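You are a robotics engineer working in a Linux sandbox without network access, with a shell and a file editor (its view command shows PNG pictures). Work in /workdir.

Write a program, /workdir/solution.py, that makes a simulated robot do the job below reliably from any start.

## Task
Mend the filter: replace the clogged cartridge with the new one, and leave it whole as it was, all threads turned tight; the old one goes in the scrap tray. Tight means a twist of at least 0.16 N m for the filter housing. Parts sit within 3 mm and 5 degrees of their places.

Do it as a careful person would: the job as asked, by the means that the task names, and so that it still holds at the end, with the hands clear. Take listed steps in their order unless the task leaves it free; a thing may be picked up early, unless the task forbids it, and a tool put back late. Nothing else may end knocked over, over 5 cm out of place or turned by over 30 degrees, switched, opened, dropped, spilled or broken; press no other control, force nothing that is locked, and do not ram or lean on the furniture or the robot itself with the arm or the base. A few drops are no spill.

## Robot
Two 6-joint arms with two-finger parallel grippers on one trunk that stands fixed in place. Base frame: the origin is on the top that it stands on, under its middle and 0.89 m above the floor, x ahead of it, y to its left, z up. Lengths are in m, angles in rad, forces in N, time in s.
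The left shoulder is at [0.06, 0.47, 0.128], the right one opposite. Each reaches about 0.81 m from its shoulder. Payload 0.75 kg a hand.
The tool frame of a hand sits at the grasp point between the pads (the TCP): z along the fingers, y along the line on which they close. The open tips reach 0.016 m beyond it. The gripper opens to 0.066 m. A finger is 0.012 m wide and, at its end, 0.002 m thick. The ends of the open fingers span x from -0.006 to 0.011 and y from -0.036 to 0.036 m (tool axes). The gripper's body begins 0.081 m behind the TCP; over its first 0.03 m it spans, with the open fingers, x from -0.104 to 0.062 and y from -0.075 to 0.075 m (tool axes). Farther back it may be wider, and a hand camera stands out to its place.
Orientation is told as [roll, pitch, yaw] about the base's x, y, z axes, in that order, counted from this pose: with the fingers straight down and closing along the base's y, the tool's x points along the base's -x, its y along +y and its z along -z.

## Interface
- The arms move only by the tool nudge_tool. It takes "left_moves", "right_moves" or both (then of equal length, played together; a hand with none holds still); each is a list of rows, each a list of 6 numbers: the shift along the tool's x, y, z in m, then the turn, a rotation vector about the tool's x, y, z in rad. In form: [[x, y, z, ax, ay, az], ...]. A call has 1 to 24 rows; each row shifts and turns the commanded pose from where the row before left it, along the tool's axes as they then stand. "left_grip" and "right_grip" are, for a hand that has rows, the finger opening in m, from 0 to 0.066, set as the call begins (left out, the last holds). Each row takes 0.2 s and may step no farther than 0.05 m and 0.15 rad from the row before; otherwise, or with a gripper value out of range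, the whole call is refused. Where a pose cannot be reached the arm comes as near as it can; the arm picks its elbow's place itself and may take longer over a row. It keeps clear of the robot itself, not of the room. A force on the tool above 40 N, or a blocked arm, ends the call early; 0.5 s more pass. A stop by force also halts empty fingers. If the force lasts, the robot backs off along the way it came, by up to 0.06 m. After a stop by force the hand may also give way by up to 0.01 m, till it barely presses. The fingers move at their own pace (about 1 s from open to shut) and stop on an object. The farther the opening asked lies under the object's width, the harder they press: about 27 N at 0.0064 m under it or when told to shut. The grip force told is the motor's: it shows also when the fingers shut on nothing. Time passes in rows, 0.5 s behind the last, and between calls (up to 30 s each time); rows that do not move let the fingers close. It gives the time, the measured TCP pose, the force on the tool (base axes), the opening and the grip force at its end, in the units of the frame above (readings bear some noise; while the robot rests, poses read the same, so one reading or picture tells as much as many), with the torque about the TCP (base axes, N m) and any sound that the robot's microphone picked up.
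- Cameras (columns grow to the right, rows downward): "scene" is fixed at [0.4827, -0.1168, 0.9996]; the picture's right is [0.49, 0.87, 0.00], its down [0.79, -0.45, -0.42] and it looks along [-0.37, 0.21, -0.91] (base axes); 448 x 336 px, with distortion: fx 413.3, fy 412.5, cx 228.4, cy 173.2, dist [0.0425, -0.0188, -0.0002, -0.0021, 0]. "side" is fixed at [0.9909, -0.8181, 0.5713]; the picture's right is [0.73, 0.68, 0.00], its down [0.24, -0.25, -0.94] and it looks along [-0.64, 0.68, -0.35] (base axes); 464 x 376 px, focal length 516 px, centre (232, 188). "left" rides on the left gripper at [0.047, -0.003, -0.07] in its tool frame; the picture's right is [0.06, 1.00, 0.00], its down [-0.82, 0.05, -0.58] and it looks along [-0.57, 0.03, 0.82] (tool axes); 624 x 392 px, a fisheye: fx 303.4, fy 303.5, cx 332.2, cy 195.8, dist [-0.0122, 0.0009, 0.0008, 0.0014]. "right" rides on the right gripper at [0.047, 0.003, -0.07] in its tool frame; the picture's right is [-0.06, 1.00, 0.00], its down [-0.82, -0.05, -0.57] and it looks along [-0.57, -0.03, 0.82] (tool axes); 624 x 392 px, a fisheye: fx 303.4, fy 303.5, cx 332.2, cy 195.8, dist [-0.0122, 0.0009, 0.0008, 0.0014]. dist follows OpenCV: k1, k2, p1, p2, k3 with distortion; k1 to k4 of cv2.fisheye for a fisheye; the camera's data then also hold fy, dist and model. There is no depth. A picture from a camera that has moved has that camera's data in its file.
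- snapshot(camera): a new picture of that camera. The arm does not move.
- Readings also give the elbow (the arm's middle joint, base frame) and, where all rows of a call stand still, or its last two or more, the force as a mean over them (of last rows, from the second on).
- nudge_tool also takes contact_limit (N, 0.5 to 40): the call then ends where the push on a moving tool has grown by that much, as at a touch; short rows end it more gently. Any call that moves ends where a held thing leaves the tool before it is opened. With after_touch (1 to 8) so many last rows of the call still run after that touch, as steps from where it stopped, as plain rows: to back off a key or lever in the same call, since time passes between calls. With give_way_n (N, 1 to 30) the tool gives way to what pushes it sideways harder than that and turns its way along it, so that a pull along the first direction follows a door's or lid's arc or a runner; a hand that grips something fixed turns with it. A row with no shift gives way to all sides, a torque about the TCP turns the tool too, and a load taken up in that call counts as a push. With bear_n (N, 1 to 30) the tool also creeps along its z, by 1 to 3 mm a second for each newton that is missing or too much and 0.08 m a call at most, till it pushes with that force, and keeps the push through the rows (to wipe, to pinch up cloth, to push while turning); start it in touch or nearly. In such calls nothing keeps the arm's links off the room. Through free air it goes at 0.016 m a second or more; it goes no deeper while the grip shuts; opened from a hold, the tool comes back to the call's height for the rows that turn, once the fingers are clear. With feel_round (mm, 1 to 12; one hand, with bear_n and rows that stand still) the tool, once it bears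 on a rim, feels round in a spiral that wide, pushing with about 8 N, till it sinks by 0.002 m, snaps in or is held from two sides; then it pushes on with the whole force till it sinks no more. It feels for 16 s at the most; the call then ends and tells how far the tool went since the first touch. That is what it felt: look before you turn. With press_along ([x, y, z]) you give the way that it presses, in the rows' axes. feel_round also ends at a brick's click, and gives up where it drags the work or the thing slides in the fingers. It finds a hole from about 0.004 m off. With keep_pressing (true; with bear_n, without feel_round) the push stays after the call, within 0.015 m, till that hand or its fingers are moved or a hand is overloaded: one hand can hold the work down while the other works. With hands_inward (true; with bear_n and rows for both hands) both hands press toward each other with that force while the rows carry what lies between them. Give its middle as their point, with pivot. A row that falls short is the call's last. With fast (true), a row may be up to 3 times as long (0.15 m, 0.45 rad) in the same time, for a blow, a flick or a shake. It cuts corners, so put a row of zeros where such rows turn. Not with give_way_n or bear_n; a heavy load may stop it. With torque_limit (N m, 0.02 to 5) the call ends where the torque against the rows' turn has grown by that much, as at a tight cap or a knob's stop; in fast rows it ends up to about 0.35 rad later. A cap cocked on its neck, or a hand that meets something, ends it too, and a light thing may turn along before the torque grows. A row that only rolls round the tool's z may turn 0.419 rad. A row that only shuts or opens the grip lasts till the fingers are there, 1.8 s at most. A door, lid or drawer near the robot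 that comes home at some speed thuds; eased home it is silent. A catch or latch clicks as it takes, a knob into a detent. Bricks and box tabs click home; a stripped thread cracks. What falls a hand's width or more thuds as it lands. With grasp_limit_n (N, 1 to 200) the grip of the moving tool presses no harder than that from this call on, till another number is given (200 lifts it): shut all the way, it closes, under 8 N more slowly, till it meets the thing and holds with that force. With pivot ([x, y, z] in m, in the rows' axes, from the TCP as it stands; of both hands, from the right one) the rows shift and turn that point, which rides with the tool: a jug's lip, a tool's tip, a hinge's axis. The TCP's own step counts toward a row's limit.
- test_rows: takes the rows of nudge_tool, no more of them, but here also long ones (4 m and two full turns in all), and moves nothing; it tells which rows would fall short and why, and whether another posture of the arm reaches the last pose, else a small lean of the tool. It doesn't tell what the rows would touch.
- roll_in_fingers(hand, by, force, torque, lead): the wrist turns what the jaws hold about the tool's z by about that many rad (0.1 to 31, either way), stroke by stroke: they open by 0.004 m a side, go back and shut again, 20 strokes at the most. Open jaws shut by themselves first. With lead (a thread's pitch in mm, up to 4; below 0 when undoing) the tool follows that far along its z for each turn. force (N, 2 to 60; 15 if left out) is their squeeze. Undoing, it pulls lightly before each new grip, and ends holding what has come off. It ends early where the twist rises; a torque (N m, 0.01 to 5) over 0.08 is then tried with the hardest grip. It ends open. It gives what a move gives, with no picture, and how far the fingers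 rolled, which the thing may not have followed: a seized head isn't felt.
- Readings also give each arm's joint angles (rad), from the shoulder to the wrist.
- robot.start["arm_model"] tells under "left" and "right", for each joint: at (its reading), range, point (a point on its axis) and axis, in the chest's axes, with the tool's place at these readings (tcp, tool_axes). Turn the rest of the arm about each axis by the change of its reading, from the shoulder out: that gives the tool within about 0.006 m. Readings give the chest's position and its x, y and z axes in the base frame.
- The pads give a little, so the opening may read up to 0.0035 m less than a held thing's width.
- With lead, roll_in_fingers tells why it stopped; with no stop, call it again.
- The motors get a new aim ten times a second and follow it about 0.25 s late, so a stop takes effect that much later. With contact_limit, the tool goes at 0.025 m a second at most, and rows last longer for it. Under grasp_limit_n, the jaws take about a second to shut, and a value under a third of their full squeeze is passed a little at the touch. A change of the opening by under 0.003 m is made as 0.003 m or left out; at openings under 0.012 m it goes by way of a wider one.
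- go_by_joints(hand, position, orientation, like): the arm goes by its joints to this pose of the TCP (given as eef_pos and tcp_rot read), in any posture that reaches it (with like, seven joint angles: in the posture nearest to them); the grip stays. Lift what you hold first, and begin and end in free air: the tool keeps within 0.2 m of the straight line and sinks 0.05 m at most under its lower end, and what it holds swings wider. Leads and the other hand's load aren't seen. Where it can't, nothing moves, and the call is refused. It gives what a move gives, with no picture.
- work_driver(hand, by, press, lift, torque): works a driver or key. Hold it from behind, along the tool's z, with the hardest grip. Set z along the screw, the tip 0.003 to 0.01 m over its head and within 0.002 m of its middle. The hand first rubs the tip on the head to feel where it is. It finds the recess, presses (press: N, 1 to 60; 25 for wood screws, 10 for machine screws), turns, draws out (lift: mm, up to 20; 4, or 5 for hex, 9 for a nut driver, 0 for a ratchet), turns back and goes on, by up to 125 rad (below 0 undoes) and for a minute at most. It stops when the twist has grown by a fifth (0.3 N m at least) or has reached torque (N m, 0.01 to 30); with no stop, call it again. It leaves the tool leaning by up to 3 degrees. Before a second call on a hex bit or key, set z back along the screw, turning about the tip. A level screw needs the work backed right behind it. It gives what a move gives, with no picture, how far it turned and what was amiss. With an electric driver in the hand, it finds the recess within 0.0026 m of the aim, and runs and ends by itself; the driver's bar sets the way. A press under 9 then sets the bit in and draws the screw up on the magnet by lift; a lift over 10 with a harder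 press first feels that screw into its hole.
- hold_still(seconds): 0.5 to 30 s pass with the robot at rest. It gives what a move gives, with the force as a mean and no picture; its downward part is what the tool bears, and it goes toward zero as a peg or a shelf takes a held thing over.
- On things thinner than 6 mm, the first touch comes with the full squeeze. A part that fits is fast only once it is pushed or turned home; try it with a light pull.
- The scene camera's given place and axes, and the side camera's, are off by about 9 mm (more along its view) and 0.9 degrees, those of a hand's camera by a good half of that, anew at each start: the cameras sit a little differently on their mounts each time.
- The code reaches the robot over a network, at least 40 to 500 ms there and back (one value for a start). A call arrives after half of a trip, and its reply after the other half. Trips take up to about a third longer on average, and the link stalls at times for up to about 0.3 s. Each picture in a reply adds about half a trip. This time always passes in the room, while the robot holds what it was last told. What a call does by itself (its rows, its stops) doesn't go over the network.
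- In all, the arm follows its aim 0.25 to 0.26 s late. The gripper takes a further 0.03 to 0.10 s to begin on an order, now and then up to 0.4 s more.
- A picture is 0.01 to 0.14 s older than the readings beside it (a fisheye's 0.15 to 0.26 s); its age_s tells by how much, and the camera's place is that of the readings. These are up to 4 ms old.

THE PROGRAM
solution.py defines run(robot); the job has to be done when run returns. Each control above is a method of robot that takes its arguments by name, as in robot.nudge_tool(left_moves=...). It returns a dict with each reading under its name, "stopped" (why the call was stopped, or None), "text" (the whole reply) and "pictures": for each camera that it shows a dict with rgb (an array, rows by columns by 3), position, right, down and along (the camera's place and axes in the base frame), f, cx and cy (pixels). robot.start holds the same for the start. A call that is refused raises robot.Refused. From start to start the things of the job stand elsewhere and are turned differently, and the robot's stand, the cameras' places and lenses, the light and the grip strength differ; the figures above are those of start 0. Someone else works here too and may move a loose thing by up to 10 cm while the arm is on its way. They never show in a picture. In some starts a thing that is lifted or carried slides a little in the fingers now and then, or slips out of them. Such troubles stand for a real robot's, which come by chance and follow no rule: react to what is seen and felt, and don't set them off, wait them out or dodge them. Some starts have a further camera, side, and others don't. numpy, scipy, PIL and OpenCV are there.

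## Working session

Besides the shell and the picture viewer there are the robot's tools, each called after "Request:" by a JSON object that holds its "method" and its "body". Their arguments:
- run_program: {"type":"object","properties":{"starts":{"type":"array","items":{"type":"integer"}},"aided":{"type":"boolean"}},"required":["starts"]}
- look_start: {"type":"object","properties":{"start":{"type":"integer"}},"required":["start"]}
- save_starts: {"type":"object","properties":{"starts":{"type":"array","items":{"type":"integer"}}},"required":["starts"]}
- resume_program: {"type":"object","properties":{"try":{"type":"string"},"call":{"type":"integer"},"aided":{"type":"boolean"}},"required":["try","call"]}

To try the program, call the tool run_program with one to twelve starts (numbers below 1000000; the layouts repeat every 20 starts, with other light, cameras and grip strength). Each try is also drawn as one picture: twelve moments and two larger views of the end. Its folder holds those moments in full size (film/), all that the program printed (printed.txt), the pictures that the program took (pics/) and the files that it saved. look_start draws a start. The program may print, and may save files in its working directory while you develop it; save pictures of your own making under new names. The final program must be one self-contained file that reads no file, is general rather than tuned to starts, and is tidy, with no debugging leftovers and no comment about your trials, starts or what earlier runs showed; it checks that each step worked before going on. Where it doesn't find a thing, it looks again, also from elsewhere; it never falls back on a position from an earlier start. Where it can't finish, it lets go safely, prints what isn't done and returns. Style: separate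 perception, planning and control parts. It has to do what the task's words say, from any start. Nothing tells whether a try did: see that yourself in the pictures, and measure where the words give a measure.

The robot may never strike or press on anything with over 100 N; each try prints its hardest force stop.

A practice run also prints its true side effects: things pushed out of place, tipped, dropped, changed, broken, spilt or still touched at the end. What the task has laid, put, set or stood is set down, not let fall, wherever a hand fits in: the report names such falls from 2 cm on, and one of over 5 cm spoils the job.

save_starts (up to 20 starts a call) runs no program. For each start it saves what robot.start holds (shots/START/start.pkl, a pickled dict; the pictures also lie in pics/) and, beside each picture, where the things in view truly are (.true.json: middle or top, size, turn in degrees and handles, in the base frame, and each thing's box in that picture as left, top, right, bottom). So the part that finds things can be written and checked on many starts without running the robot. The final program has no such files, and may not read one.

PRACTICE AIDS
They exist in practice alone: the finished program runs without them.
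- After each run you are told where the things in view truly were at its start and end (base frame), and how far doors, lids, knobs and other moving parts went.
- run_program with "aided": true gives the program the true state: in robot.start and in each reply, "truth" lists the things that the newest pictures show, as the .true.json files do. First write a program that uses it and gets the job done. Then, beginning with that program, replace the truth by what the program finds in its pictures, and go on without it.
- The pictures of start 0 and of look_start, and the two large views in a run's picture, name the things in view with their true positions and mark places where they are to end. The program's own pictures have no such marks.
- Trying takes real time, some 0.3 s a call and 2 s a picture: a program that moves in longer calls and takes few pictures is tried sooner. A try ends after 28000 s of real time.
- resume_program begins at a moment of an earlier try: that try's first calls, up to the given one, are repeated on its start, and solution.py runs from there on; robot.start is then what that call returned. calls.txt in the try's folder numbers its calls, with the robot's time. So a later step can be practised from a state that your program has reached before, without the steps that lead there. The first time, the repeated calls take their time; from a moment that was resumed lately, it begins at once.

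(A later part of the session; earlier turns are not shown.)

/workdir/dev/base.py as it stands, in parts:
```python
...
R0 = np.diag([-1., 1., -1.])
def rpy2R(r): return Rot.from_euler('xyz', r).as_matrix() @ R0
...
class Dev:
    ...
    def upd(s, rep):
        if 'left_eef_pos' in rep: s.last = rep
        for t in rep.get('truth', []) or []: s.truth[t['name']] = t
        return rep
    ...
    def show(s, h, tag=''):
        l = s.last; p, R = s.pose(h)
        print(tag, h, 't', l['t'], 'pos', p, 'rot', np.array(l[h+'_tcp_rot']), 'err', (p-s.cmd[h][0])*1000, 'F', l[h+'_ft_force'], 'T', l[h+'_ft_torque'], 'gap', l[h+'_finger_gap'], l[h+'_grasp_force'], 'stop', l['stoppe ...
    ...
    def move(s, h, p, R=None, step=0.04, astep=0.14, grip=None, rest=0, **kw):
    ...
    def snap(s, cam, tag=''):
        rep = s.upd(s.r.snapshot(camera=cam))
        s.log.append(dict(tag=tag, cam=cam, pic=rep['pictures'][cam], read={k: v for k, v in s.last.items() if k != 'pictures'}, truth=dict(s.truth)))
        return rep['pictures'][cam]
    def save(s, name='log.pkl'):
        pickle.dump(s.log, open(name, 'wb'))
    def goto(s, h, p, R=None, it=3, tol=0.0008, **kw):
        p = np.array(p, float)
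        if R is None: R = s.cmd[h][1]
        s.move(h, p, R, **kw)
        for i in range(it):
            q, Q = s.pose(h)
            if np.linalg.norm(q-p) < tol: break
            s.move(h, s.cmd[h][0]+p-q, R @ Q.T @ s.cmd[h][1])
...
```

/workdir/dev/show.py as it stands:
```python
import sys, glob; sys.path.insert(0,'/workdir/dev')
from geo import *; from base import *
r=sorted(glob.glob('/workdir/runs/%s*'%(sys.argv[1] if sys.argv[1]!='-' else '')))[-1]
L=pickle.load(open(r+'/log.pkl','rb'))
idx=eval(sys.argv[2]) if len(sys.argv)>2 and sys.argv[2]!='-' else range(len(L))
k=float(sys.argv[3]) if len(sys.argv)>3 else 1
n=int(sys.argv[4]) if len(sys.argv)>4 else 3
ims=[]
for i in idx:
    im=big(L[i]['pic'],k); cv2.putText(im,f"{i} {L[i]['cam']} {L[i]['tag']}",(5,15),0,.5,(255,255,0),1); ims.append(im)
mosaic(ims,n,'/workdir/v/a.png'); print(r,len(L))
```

View /workdir/v/a.png

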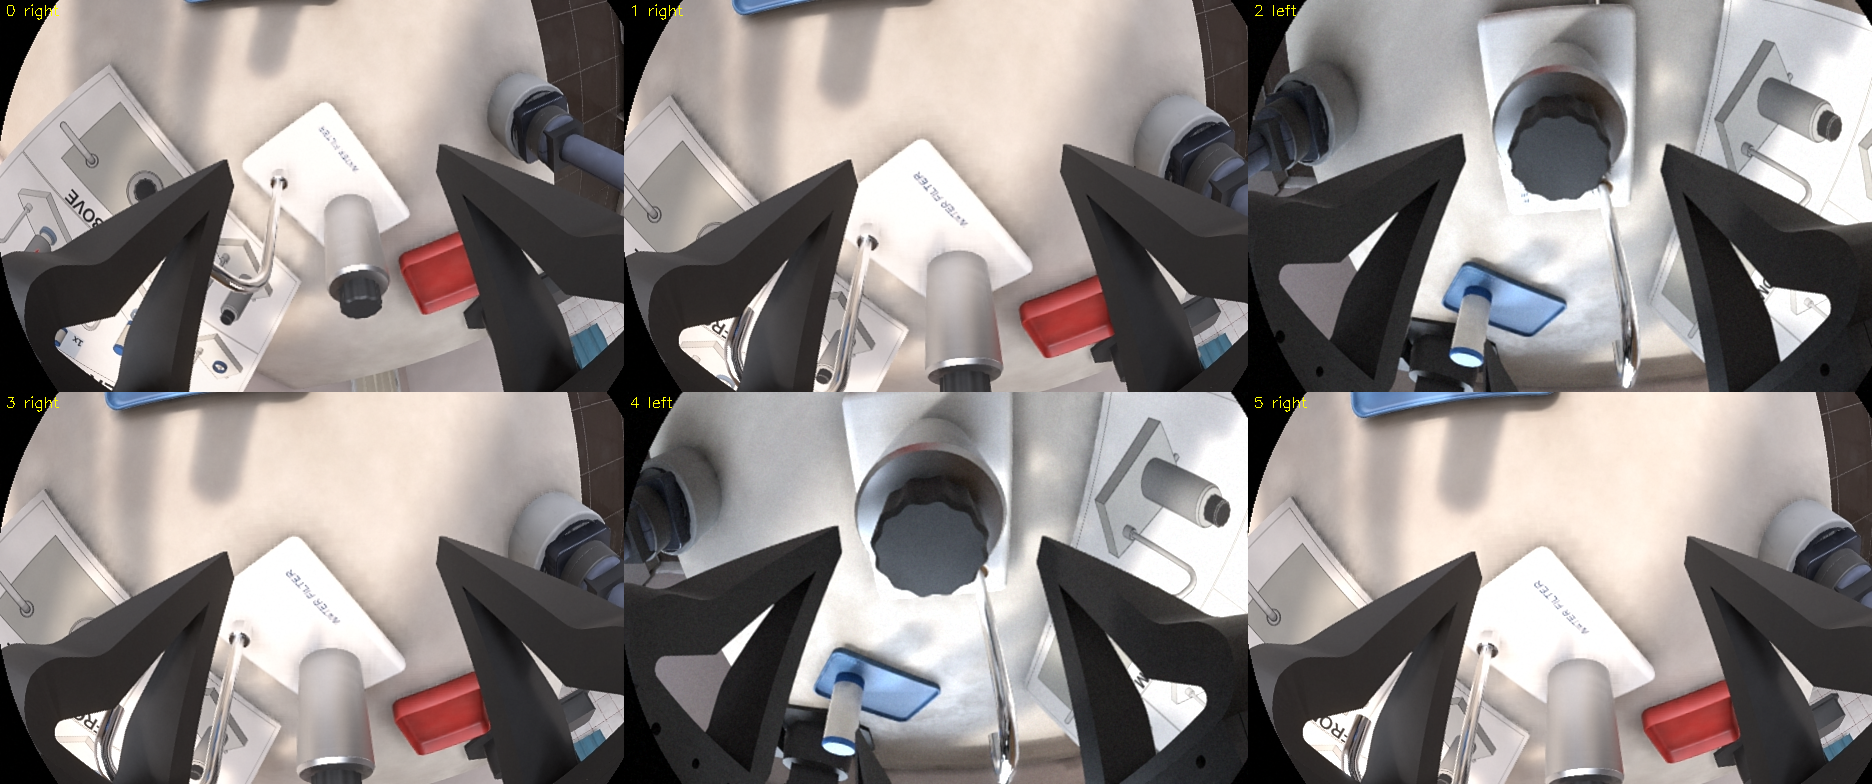

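View /workdir/runs/003_start8/film.png

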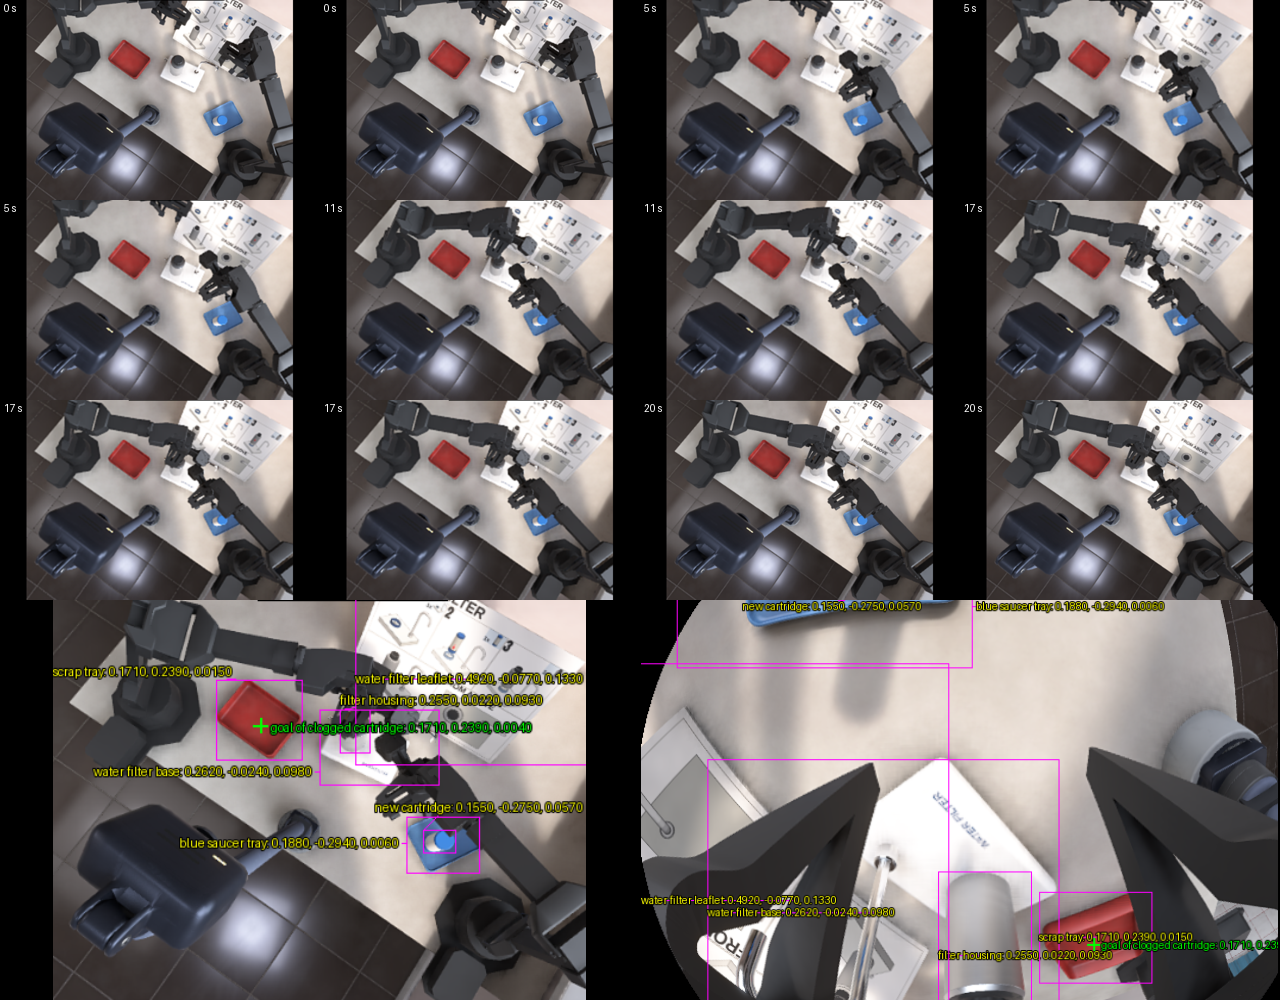

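```bash
cd /workdir; cat > dev/e2.py <<'EOF'
def tilted(yaw, lean):
    return Rot.from_euler('z', yaw).as_matrix() @ Rot.from_euler('y', -lean).as_matrix() @ R0
def run(robot):
    d = Dev(robot)
    H = np.array(d.truth['filter housing']['centre'])
    h = 'left'
    d.move('right', [0.25, -0.25, 0.30], rpy2R([0, 0, 0]))
    d.move(h, d.cmd[h][0]+[0, 0, 0.05], rpy2R([0, 0, 0]))
    d.move('right', [0.19, -0.16, 0.24], tilted(1.2, 0.5))
    d.move('right', [0.185, -0.14, 0.15], tilted(1.2, 0.5))
    d.snap('right')
    d.move(h, [H[0], H[1]+0.012, 0.28], rpy2R([0, 0, -np.pi/2]))
    d.goto(h, [H[0]+0.001, H[1]+0.009, 0.19], rpy2R([0, 0, -np.pi/2]), it=1)
    d.snap(h); d.snap('right')
    d.move(h, d.cmd[h][0]+[0, 0, -0.027]); d.snap(h); d.snap('right'); d.snap('side')
    d.save()
EOF
cat dev/base.py dev/e2.py > solution.py
```

```text
(no output)
```

Request:
{"method": "run_program", "body": {"starts": [8], "aided": true}}

```text
start 8: the program ran to its end; ended at 18 s after 14 calls; force stops 0; side effects: none; picture: runs/004_start8/film.png
truly, at the start (base frame, m): water filter base middle [0.262, -0.024, 0.098], turned -82.0 degrees; new cartridge middle [0.155, -0.275, 0.057], turned -120.0 degrees; filter housing middle [0.255, 0.022, 0.093], turned -82.0 degrees; scrap top [0.171, 0.239, 0.004], turned -92.0 degrees; water filter leaflet middle [0.492, -0.077, 0.133], turned -88.0 degrees; blue saucer tray middle [0.188, -0.294, 0.006], turned -120.0 degrees; scrap tray middle [0.171, 0.239, 0.015], turned -92.0 degrees
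truly, at the end (base frame, m): water filter base middle [0.262, -0.024, 0.098], turned -82.0 degrees; new cartridge middle [0.155, -0.275, 0.057], turned -120.0 degrees; filter housing middle [0.255, 0.022, 0.093], turned -82.0 degrees; scrap top [0.171, 0.239, 0.004], turned -92.0 degrees; blue saucer tray middle [0.188, -0.294, 0.006], turned -120.0 degrees; water filter leaflet middle [0.492, -0.077, 0.133], turned -88.0 degrees; scrap tray middle [0.171, 0.239, 0.015], turned -92.0 degrees
move right t 1.4 pos [ 0.2495 -0.2472  0.3003] rot [ 0.005 -0.003  0.   ] err [-0.5  2.8  0.3] F [3.1, 5.1, 4.1] T [0.13, -0.02, -0.06] gap 0.0661 0.0 stop None
move left t 2.6 pos [0.3264 0.1335 0.2969] rot [ 0.     0.002 -0.003] err [-1.8  1.7  0.4] F [-7.4, 8.2, -8.4] T [0.02, -0.04, -0.08] gap 0.0661 0.1 stop None
move right t 5.5 pos [ 0.1924 -0.1624  0.242 ] rot [-0.003 -0.498  1.187] err [ 2.4 -2.4  2. ] F [2.9, 5.8, 3.5] T [-0.12, -0.01, -0.04] gap 0.0661 0.1 stop None
move right t 7.0 pos [ 0.1847 -0.1416  0.1565] rot [-0.005 -0.511  1.196] err [-0.3 -1.6  6.5] F [1.3, 0.2, 3.4] T [-0.08, 0.08, 0.07] gap 0.0661 0.1 stop None
move left t 11.0 pos [0.2564 0.0349 0.2796] rot [ 0.     0.007 -1.559] err [ 1.4  0.9 -0.4] F [-5.8, 13.1, -8.0] T [-0.06, 0.05, 0.07] gap 0.0661 0.1 stop None
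move left t 12.5 pos [0.2586 0.0298 0.1834] rot [-0.004  0.017 -1.567] err [ 2.6 -1.2 -6.6] F [6.4, -14.0, 3.3] T [0.0, 0.06, 0.08] gap 0.0661 0.1 stop None
move left t 13.7 pos [0.2575 0.0321 0.1887] rot [ 0.005  0.    -1.567] err [ 4.1 -0.1 -7.9] F [6.6, -12.4, 3.8] T [0.06, 0.08, 0.05] gap 0.0661 0.1 stop None
move left t 15.9 pos [0.2571 0.0326 0.1616] rot [ 0.005  0.    -1.569] err [ 3.7  0.4 -8. ] F [4.9, -10.6, 1.6] T [0.06, 0.06, 0.0] gap 0.0661 0.0 stop None
```

```bash
cd /workdir; python3 dev/show.py -
```

```text
/workdir/runs/004_start8 6
```

View /workdir/v/a.png

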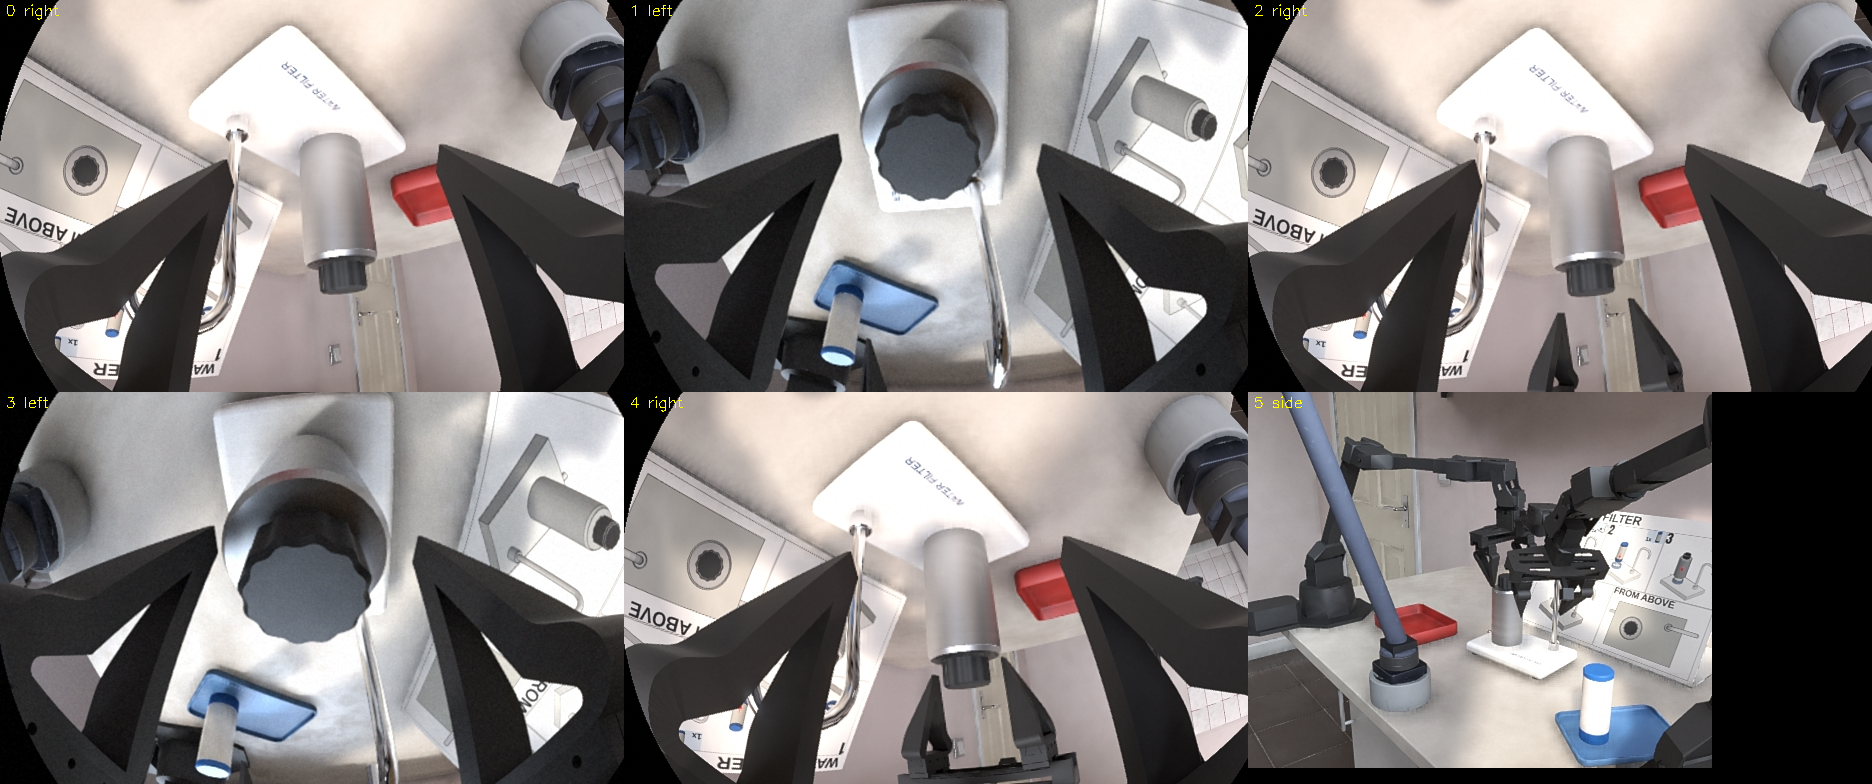

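```bash
cd /workdir; cat >> dev/base.py <<'EOF'
def tilted(yaw, lean):
    return Rot.from_euler('z', yaw).as_matrix() @ Rot.from_euler('y', -lean).as_matrix() @ R0
def tr(d, names=('filter housing', 'water filter base', 'clogged cartridge', 'new cartridge')):
    print('   TRUTH', [(n[:7], d.truth[n]['centre'], d.truth[n]['yaw'], d.truth[n]['tilt']) for n in names if n in d.truth])
def extra(rep):
    print('   ', [l for l in rep['text'].split('\n') if not l.startswith(('left_', 'right_', 'chest', 't:', 'truth'))])
EOF
cat > dev/e3.py <<'EOF'
def run(robot):
    d = Dev(robot); h = 'left'
    d.move('right', d.cmd['right'][0]+[-0.01, -0.04, 0.0])
    d.move(h, d.cmd[h][0]+[0, 0, -0.002])
    d.move(h, d.cmd[h][0], grip=0.0, rest=5, grasp_limit_n=30); d.snap(h); d.snap('right'); tr(d)
    for i in range(3):
        rep = d.upd(robot.roll_in_fingers(hand=h, by=-1.5, force=30, torque=0.5)); d.show(h); extra(rep)
        d.snap('right'); tr(d)
    d.snap(h)
    d.save()
EOF
cat dev/base.py dev/e3.py > solution.py
```

```text
(no output)
```

Request:
{"method": "resume_program", "body": {"try": "004_start8", "call": 14, "aided": true}}

```text
start 8: the program ran to its end; ended at 67 s after 12 calls; force stops 0; side effects: wf housing is still touched; picture: runs/005_start8/film.png
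truly, at the start (base frame, m): water filter base middle [0.262, -0.024, 0.098], turned -82.0 degrees; new cartridge middle [0.155, -0.275, 0.057], turned -120.0 degrees; filter housing middle [0.255, 0.022, 0.093], turned -82.0 degrees; scrap top [0.171, 0.239, 0.004], turned -92.0 degrees; water filter leaflet middle [0.492, -0.077, 0.133], turned -88.0 degrees; blue saucer tray middle [0.188, -0.294, 0.006], turned -120.0 degrees; scrap tray middle [0.171, 0.239, 0.015], turned -92.0 degrees
truly, at the end (base frame, m): water filter base middle [0.267, -0.019, 0.098], turned -78.0 degrees; new cartridge middle [0.155, -0.275, 0.057], turned -120.0 degrees; filter housing middle [0.257, 0.026, 0.095], turned 94.0 degrees; scrap top [0.171, 0.239, 0.004], turned -92.0 degrees; blue saucer tray middle [0.188, -0.294, 0.006], turned -120.0 degrees; water filter leaflet middle [0.492, -0.077, 0.133], turned -88.0 degrees; scrap tray middle [0.171, 0.239, 0.015], turned -92.0 degrees
move right t 18.9 pos [ 0.1746 -0.1793  0.153 ] rot [-0.009 -0.508  1.204] err [ 0.5  2.8 -1.2] F [0.5, 6.1, -0.1] T [0.15, -0.05, -0.04] gap 0.0661 0.2 stop None
move left t 19.9 pos [0.2565 0.0324 0.1602] rot [ 0.005 -0.002 -1.569] err [-0.1 -0.3  1.7] F [5.5, -10.2, 2.1] T [0.06, 0.06, 0.01] gap 0.0661 0.1 stop None
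move left t 22.4 pos [0.2544 0.0316 0.1598] rot [ 0.003 -0.005 -1.573] err [-2.2 -1.1  1.3] F [5.0, -11.4, 2.3] T [0.17, 0.11, -0.07] gap 0.0391 25.0 stop None
   TRUTH [('filter ', [0.255, 0.022, 0.093], -82.0, 0), ('water f', [0.262, -0.024, 0.098], -82.0, 0), ('new car', [0.155, -0.275, 0.057], -120.0, 0)]
 left t 31.6 pos [0.2496 0.0294 0.1611] rot [-0.007 -0.002 -0.081] err [-7.  -3.3  2.6] F [-2.7, 5.0, -3.0] T [-0.11, 0.02, 0.01] gap 0.0597 0.1 stop None
    ['fingers rolled: -1.501', 'strokes: 2']
   TRUTH [('filter ', [0.255, 0.022, 0.094], 5.0, 0), ('water f', [0.262, -0.024, 0.098], -82.0, 0), ('new car', [0.155, -0.275, 0.057], -120.0, 0)]
 left t 39.7 pos [0.2546 0.0291 0.1621] rot [-0.016  0.009  1.417] err [-2.  -3.6  3.6] F [0.6, 1.1, -1.4] T [-0.13, 0.04, -0.12] gap 0.0593 0.1 stop None
    ['fingers rolled: -1.501', 'strokes: 2']
   TRUTH [('filter ', [0.257, 0.026, 0.095], 90.0, 0), ('water f', [0.267, -0.019, 0.098], -78.0, 0), ('new car', [0.155, -0.275, 0.057], -120.0, 0)]
 left t 65.3 pos [0.2569 0.0298 0.1625] rot [-0.002  0.017  1.888] err [ 0.3 -2.9  4. ] F [0.9, -0.9, 0.9] T [-0.04, 0.11, -0.43] gap 0.0391 24.9 stop the arm has no room for the strokes
    ['fingers rolled: -0.052', 'strokes: 3', 'stopped: the arm has no room for the strokes']
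   TRUTH [('filter ', [0.257, 0.026, 0.095], 94.0, 0), ('water f', [0.267, -0.019, 0.098], -78.0, 0), ('new car', [0.155, -0.275, 0.057], -120.0, 0)]
```

```bash
cd /workdir; cat runs/005_start8/calls.txt | tail -14; cat > dev/e3.py <<'EOF'
def run(robot):
    d = Dev(robot); h = 'left'
    def nd(rows, **kw):
        rep = d.upd(robot.nudge_tool(**{h+'_moves': rows}, **kw)); d.show(h); return rep
    Z = [0.]*6
    for i in range(9):
        nd([[0, 0, -0.0002, 0, 0, -0.3]]*4)
        d.snap('right', str(i)); tr(d)
        nd([Z], left_grip=0.056)
        nd([[0, 0, 0, 0, 0, 0.4]]*3)
        if i in (0, 4, 8): d.snap(h)
        nd([Z], left_grip=0.0)
    d.save()
EOF
cat dev/base.py dev/e3.py > solution.py
```

```text
13 16.9 s snapshot
14 17.4 s snapshot
15 18.9 s nudge_tool
16 19.9 s nudge_tool
17 22.4 s nudge_tool
18 22.9 s snapshot
19 23.4 s snapshot
20 31.6 s roll_in_fingers
21 32.0 s snapshot
22 39.7 s roll_in_fingers
23 40.2 s snapshot
24 65.3 s roll_in_fingers
25 65.7 s snapshot
26 66.2 s snapshot
```

Request:
{"method": "resume_program", "body": {"try": "005_start8", "call": 19, "aided": true}}

```text
start 8: the program ran to its end; ended at 90 s after 48 calls; force stops 0; side effects: wf housing is still touched; picture: runs/006_start8/film.png
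truly, at the start (base frame, m): water filter base middle [0.262, -0.024, 0.098], turned -82.0 degrees; new cartridge middle [0.155, -0.275, 0.057], turned -120.0 degrees; filter housing middle [0.255, 0.022, 0.093], turned -82.0 degrees; scrap top [0.171, 0.239, 0.004], turned -92.0 degrees; water filter leaflet middle [0.492, -0.077, 0.133], turned -88.0 degrees; blue saucer tray middle [0.188, -0.294, 0.006], turned -120.0 degrees; scrap tray middle [0.171, 0.239, 0.015], turned -92.0 degrees
truly, at the end (base frame, m): water filter base middle [0.262, -0.024, 0.098], turned -82.0 degrees; new cartridge middle [0.155, -0.275, 0.057], turned -120.0 degrees; filter housing middle [0.255, 0.022, 0.098], turned 178.0 degrees; scrap top [0.171, 0.239, 0.004], turned -92.0 degrees; blue saucer tray middle [0.188, -0.294, 0.006], turned -120.0 degrees; water filter leaflet middle [0.492, -0.077, 0.133], turned -88.0 degrees; scrap tray middle [0.171, 0.239, 0.015], turned -92.0 degrees
 0.04] gap 0.0559 0.0 stop None
 left t 67.8 pos [0.2542 0.0324 0.1681] rot [ 0.005 -0.005 -1.572] err [-0.3  0.9  8.2] F [1.7, -2.2, -0.9] T [0.1, 0.01, 0.01] gap 0.0391 24.8 stop None
 left t 69.5 pos [0.2492 0.029  0.1685] rot [-0.01  -0.007 -0.4  ] err [-5.3 -2.5  8.6] F [-2.2, 1.4, -1.8] T [0.33, -0.05, -0.15] gap 0.0388 24.1 stop None
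   TRUTH [('filter ', [0.255, 0.022, 0.097], 38.0, 0), ('water f', [0.262, -0.024, 0.098], -82.0, 0), ('new car', [0.155, -0.275, 0.057], -120.0, 0)]
 left t 71.3 pos [0.2506 0.0309 0.1684] rot [-0.005 -0.004 -0.384] err [-3.9 -0.6  8.5] F [0.4, -1.3, -0.4] T [-0.1, 0.06, -0.09] gap 0.0559 0.0 stop None
 left t 72.9 pos [0.2519 0.0309 0.1686] rot [ 0.005 -0.007 -1.562] err [-2.6 -0.6  8.7] F [1.4, -5.2, 0.8] T [0.03, 0.04, 0.05] gap 0.0559 0.0 stop None
 left t 74.9 pos [0.2542 0.0329 0.1687] rot [ 0.004 -0.004 -1.573] err [-0.3  1.4  8.8] F [1.0, -1.9, 0.4] T [0.13, 0.12, -0.04] gap 0.0388 24.9 stop None
 left t 76.7 pos [0.2482 0.0292 0.1691] rot [-0.009 -0.005 -0.393] err [-6.3 -2.3  9.2] F [0.6, -5.1, 0.0] T [0.21, -0.01, -0.16] gap 0.038 23.6 stop None
   TRUTH [('filter ', [0.255, 0.022, 0.098], 108.0, 0), ('water f', [0.262, -0.024, 0.098], -82.0, 0), ('new car', [0.155, -0.275, 0.057], -120.0, 0)]
 left t 78.5 pos [0.2495 0.0315 0.1692] rot [-0.002 -0.002 -0.384] err [-5.   0.   9.3] F [-2.5, 5.3, -3.8] T [-0.1, 0.01, -0.09] gap 0.0562 0.0 stop None
 left t 80.1 pos [0.2506 0.0317 0.1695] rot [ 0.004 -0.002 -1.571] err [-3.9  0.2  9.6] F [-1.1, 0.6, -2.3] T [0.06, -0.01, 0.09] gap 0.0562 0.1 stop None
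 left t 82.1 pos [0.2543 0.0327 0.1698] rot [ 0.006 -0.006 -1.571] err [-0.2  1.2  9.9] F [0.8, -2.1, -0.4] T [0.14, 0.08, -0.02] gap 0.0388 24.3 stop None
 left t 83.8 pos [0.2486 0.0291 0.1698] rot [-0.011 -0.007 -0.398] err [-5.9 -2.4  9.9] F [-0.2, -1.5, -0.4] T [0.13, -0.08, -0.17] gap 0.038 23.3 stop None
   TRUTH [('filter ', [0.255, 0.022, 0.098], 177.0, 0), ('water f', [0.262, -0.024, 0.098], -82.0, 0), ('new car', [0.155, -0.275, 0.057], -120.0, 0)]
 left t 85.7 pos [0.2511 0.0319 0.1699] rot [-0.002 -0.002 -0.384] err [-3.4  0.4 10. ] F [-2.1, 4.3, -2.7] T [-0.11, 0.06, -0.05] gap 0.0559 0.1 stop None
 left t 87.2 pos [0.2516 0.0322 0.1703] rot [ 0.003 -0.003 -1.562] err [-2.9  0.7 10.4] F [-2.3, 3.3, -3.6] T [-0.02, 0.0, 0.07] gap 0.0559 0.0 stop None
 left t 89.8 pos [0.254  0.0324 0.1707] rot [ 0.003 -0.007 -1.571] err [-0.5  0.9 10.8] F [0.7, -1.5, 0.3] T [0.15, 0.02, 0.03] gap 0.0388 25.0 stop None
```

```bash
cd /workdir; grep TRUTH runs/006_start8/printed.txt | cut -c1-70;  python3 dev/show.py - "[0,1,5,9,10,11]"
```

```text
   TRUTH [('filter ', [0.255, 0.022, 0.094], -13.0, 0), ('water f', [0
   TRUTH [('filter ', [0.255, 0.022, 0.094], 56.0, 0), ('water f', [0.
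   TRUTH [('filter ', [0.255, 0.022, 0.095], 125.0, 0), ('water f', [0
   TRUTH [('filter ', [0.255, 0.022, 0.096], -166.0, 0), ('water f', [
   TRUTH [('filter ', [0.255, 0.022, 0.096], -98.0, 0), ('water f', [0
   TRUTH [('filter ', [0.255, 0.022, 0.097], -30.0, 0), ('water f', [0
   TRUTH [('filter ', [0.255, 0.022, 0.097], 38.0, 0), ('water f', [0.
   TRUTH [('filter ', [0.255, 0.022, 0.098], 108.0, 0), ('water f', [0
   TRUTH [('filter ', [0.255, 0.022, 0.098], 177.0, 0), ('water f', [0
/workdir/runs/006_start8 12
```

View /workdir/v/a.png

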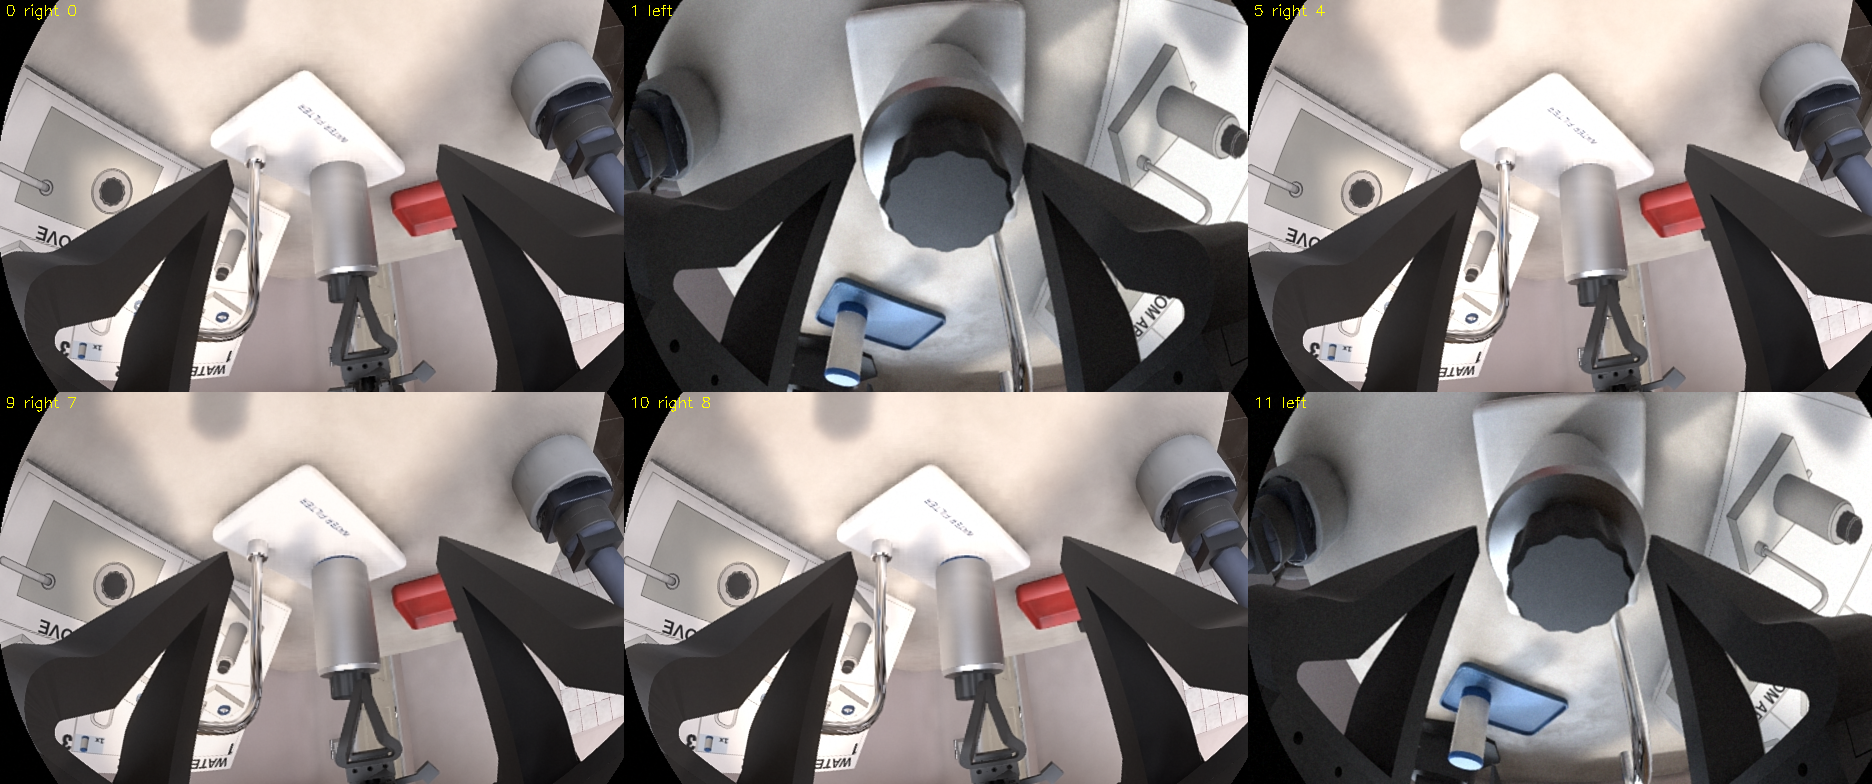

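```bash
cd /workdir; tail -3 runs/006_start8/calls.txt; cat > dev/e3.py <<'EOF'
def run(robot):
    d = Dev(robot); h = 'left'
    def nd(rows, show=False, **kw):
        rep = d.upd(robot.nudge_tool(**{h+'_moves': rows}, **kw))
        if show: d.show(h)
        return rep
    Z = [0.]*6
    nd([Z], left_grip=0.056)
    nd([[0,0,0.005,0,0,0]])
    nd([Z], left_grip=0.0)
    for i in range(9):
        nd([[0, 0, -0.0001, 0, 0, -0.3]]*4, True)
        nd([Z], left_grip=0.056)
        d.snap('right', str(i)); tr(d, ['filter housing'])
        nd([[0, 0, 0, 0, 0, 0.4]]*3)
        nd([Z], left_grip=0.0)
    d.save()
EOF
cat dev/base.py dev/e3.py > solution.py
```

```text
65 87.2 s nudge_tool
66 87.6 s snapshot
67 89.8 s nudge_tool
```

Request:
{"method": "resume_program", "body": {"try": "006_start8", "call": 67, "aided": true}}

```text
start 8: the program ran to its end; ended at 158 s after 48 calls; force stops 0; side effects: wf housing is still touched; picture: runs/007_start8/film.png
truly, at the start (base frame, m): water filter base middle [0.262, -0.024, 0.098], turned -82.0 degrees; new cartridge middle [0.155, -0.275, 0.057], turned -120.0 degrees; filter housing middle [0.255, 0.022, 0.093], turned -82.0 degrees; scrap top [0.171, 0.239, 0.004], turned -92.0 degrees; water filter leaflet middle [0.492, -0.077, 0.133], turned -88.0 degrees; blue saucer tray middle [0.188, -0.294, 0.006], turned -120.0 degrees; scrap tray middle [0.171, 0.239, 0.015], turned -92.0 degrees
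truly, at the end (base frame, m): water filter base middle [0.262, -0.024, 0.098], turned -82.0 degrees; new cartridge middle [0.155, -0.275, 0.057], turned -120.0 degrees; filter housing middle [0.254, 0.022, 0.103], turned 70.0 degrees; scrap top [0.171, 0.239, 0.004], turned -92.0 degrees; blue saucer tray middle [0.188, -0.294, 0.006], turned -120.0 degrees; water filter leaflet middle [0.492, -0.077, 0.133], turned -88.0 degrees; scrap tray middle [0.171, 0.239, 0.015], turned -92.0 degrees
 left t 95.9 pos [0.2498 0.0286 0.1674] rot [-0.014 -0.012 -0.395] err [-4.3 -4.  -3.2] F [1.4, -5.5, -0.5] T [0.23, -0.08, -0.15] gap 0.0388 23.1 stop None
   TRUTH [('filter ', [0.255, 0.022, 0.099], -114.0, 0)]
 left t 103.1 pos [0.2484 0.0293 0.1677] rot [-0.014 -0.005 -0.4  ] err [-5.7 -3.3 -2.9] F [-1.7, -0.5, 0.3] T [0.23, 0.05, -0.15] gap 0.038 23.1 stop None
   TRUTH [('filter ', [0.255, 0.022, 0.1], -46.0, 0)]
 left t 110.4 pos [0.2495 0.0289 0.168 ] rot [-0.014 -0.012 -0.395] err [-4.6 -3.7 -2.6] F [-1.5, -1.7, -0.1] T [0.24, -0.07, -0.12] gap 0.0384 23.3 stop None
   TRUTH [('filter ', [0.255, 0.022, 0.1], 22.0, 0)]
 left t 117.3 pos [0.25   0.0288 0.1693] rot [-0.016 -0.01  -0.392] err [-4.1 -3.8 -1.3] F [2.4, -9.8, 2.8] T [0.24, 0.06, -0.12] gap 0.0388 24.0 stop None
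   TRUTH [('filter ', [0.255, 0.022, 0.101], 89.0, 0)]
 left t 124.3 pos [0.2493 0.0292 0.1692] rot [-0.014 -0.012 -0.394] err [-4.8 -3.4 -1.4] F [-0.2, -3.1, -0.1] T [0.02, -0.15, -0.15] gap 0.0384 23.4 stop None
   TRUTH [('filter ', [0.255, 0.022, 0.101], 157.0, 0)]
 left t 131.4 pos [0.2479 0.0295 0.1696] rot [-0.012 -0.005 -0.4  ] err [-6.2 -3.1 -1. ] F [-3.2, 2.6, -3.7] T [0.22, -0.04, -0.17] gap 0.0376 25.0 stop None
   TRUTH [('filter ', [0.255, 0.022, 0.102], -135.0, 0)]
 left t 138.6 pos [0.2509 0.0296 0.17  ] rot [-0.01  -0.012 -0.395] err [-3.2 -3.  -0.6] F [2.6, -6.6, 2.6] T [0.04, 0.05, -0.11] gap 0.0388 23.0 stop None
   TRUTH [('filter ', [0.256, 0.022, 0.102], -67.0, 0)]
 left t 145.8 pos [0.2512 0.032  0.1702] rot [-0.007 -0.003 -0.388] err [-2.9 -0.6 -0.4] F [-1.9, 2.5, -2.0] T [0.01, 0.17, -0.11] gap 0.0391 24.3 stop None
   TRUTH [('filter ', [0.255, 0.022, 0.102], 2.0, 0)]
 left t 152.8 pos [0.2521 0.0307 0.1708] rot [-0.011 -0.01  -0.393] err [-2.  -1.9  0.2] F [-1.1, 2.6, -0.4] T [-0.1, -0.02, -0.12] gap 0.0388 24.1 stop None
   TRUTH [('filter ', [0.255, 0.022, 0.102], 70.0, 0)]
```

```bash
cd /workdir; tail -1 runs/007_start8/calls.txt; cat > dev/e3.py <<'EOF'
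def run(robot):
    d = Dev(robot); h = 'left'
    def nd(rows, show=False, **kw):
        rep = d.upd(robot.nudge_tool(**{h+'_moves': rows}, **kw))
        if show: d.show(h)
        return rep
    Z = [0.]*6
    d.snap(h); d.snap('right'); tr(d)
    for dz in (0.01, 0.02, 0.05, 0.05):
        d.move(h, d.cmd[h][0]+[0, 0, dz], step=0.01); d.snap(h); d.snap('right'); tr(d)
    print(d.truth)
    d.snap('side')
    d.move(h, d.cmd[h][0]+[0.05, 0.13, 0.0], step=0.02)
    d.snap(h); d.snap('right'); d.snap('scene'); d.snap('side'); tr(d)
    d.save()
EOF
cat dev/base.py dev/e3.py > solution.py
```

```text
115 158.2 s nudge_tool
```

Request:
{"method": "resume_program", "body": {"try": "007_start8", "call": 115, "aided": true}}

```text
start 8: the program ran to its end; ended at 176 s after 20 calls; force stops 0; side effects: wf housing is still touched; picture: runs/008_start8/film.png
truly, at the start (base frame, m): water filter base middle [0.262, -0.024, 0.098], turned -82.0 degrees; new cartridge middle [0.155, -0.275, 0.057], turned -120.0 degrees; filter housing middle [0.255, 0.022, 0.093], turned -82.0 degrees; scrap top [0.171, 0.239, 0.004], turned -92.0 degrees; water filter leaflet middle [0.492, -0.077, 0.133], turned -88.0 degrees; blue saucer tray middle [0.188, -0.294, 0.006], turned -120.0 degrees; scrap tray middle [0.171, 0.239, 0.015], turned -92.0 degrees
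truly, at the end (base frame, m): water filter base middle [0.262, -0.024, 0.098], turned -82.0 degrees; new cartridge middle [0.155, -0.275, 0.057], turned -120.0 degrees; filter housing middle [0.306, 0.151, 0.227], turned 71.0 degrees; clogged cartridge middle [0.255, 0.022, 0.078], turned -82.0 degrees; scrap top [0.171, 0.239, 0.004], turned -92.0 degrees; blue saucer tray middle [0.188, -0.294, 0.006], turned -120.0 degrees; scrap tray middle [0.171, 0.239, 0.015], turned -92.0 degrees; water filter leaflet middle [0.492, -0.077, 0.133], turned -88.0 degrees
254, 0.023, 0.128], 70.0, 1), ('water f', [0.262, -0.024, 0.098], -82.0, 0), ('clogged', [0.255, 0.022, 0.078], -82.0, 0), ('new car', [0.155, -0.275, 0.057], -120.0, 0)]
move left t 166.2 pos [0.2516 0.0346 0.2535] rot [ 0.005 -0.009 -1.569] err [-0.7  1.8  1.4] F [-6.2, 13.4, -9.7] T [-0.03, -0.05, 0.06] gap 0.0384 24.5 stop None
   TRUTH [('filter ', [0.254, 0.023, 0.184], 71.0, 1), ('water f', [0.262, -0.024, 0.098], -82.0, 0), ('clogged', [0.255, 0.022, 0.078], -82.0, 0), ('new car', [0.155, -0.275, 0.057], -120.0, 0)]
move left t 169.4 pos [0.2516 0.0348 0.304 ] rot [ 0.005 -0.009 -1.569] err [-0.7  2.   1.9] F [-4.7, 9.6, -7.1] T [0.0, -0.02, 0.12] gap 0.0384 24.6 stop None
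   TRUTH [('filter ', [0.252, 0.022, 0.235], 72.0, 1), ('water f', [0.262, -0.024, 0.098], -82.0, 0), ('clogged', [0.255, 0.022, 0.078], -82.0, 0), ('new car', [0.155, -0.275, 0.057], -120.0, 0)]
{'water filter base': {'name': 'water filter base', 'centre': [0.262, -0.024, 0.098], 'size': [0.246, 0.124, 0.196], 'yaw': -82.0, 'tilt': 0, 'foot_top_z': [0.0, 0.196]}, 'new cartridge': {'name': 'new cartridge', 'centre': [0.155, -0.275, 0.057], 'size': [0.042, 0.042, 0.105], 'yaw': -120.0, 'tilt': 0, 'foot_top_z': [0.004, 0.109]}, 'filter housing': {'name': 'filter housing', 'centre': [0.252, 0.022, 0.235], 'size': [0.062, 0.062, 0.136], 'yaw': 72.0, 'tilt': 1, 'foot_top_z': [0.166, 0.303]}, 'scrap': {'name': 'scrap', 'top': [0.171, 0.239, 0.004], 'size': [0.164, 0.124], 'yaw': -92.0}, 'blue saucer tray': {'name': 'blue saucer tray', 'centre': [0.188, -0.294, 0.006], 'size': [0.12, 0.16, 0.011], 'yaw': -120.0, 'tilt': 0, 'foot_top_z': [0.0, 0.011]}, 'water filter leaflet': {'name': 'water filter leaflet', 'centre': [0.492, -0.077, 0.133], 'size': [0.42, 0.193, 0.265], 'yaw': -88.0, 'tilt': 0, 'foot_top_z': [0.0, 0.265]}, 'scrap tray': {'name': 'scrap tray', 'centre': [0.171, 0.239, 0.015], 'size': [0.17, 0.13, 0.03], 'yaw': -92.0, 'tilt': 0, 'foot_top_z': [0.0, 0.03]}, 'clogged cartridge': {'name': 'clogged cartridge', 'centre': [0.255, 0.022, 0.078], 'size': [0.042, 0.042, 0.105], 'yaw': -82.0, 'tilt': 0, 'foot_top_z': [0.025, 0.13]}}
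move left t 173.5 pos [0.303  0.1592 0.2961] rot [-0.005 -0.006 -1.572] err [ 0.7 -3.6 -6. ] F [6.5, -8.9, 4.2] T [0.09, 0.04, 0.12] gap 0.0384 24.5 stop None
   TRUTH [('filter ', [0.306, 0.151, 0.227], 71.0, 1), ('water f', [0.262, -0.024, 0.098], -82.0, 0), ('clogged', [0.255, 0.022, 0.078], -82.0, 0), ('new car', [0.155, -0.275, 0.057], -120.0, 0)]
```

```bash
cd /workdir; python3 dev/show.py - "[0,1,4,5,6,7,8,9,11,12,13,14]"
```

```text
/workdir/runs/008_start8 15
```

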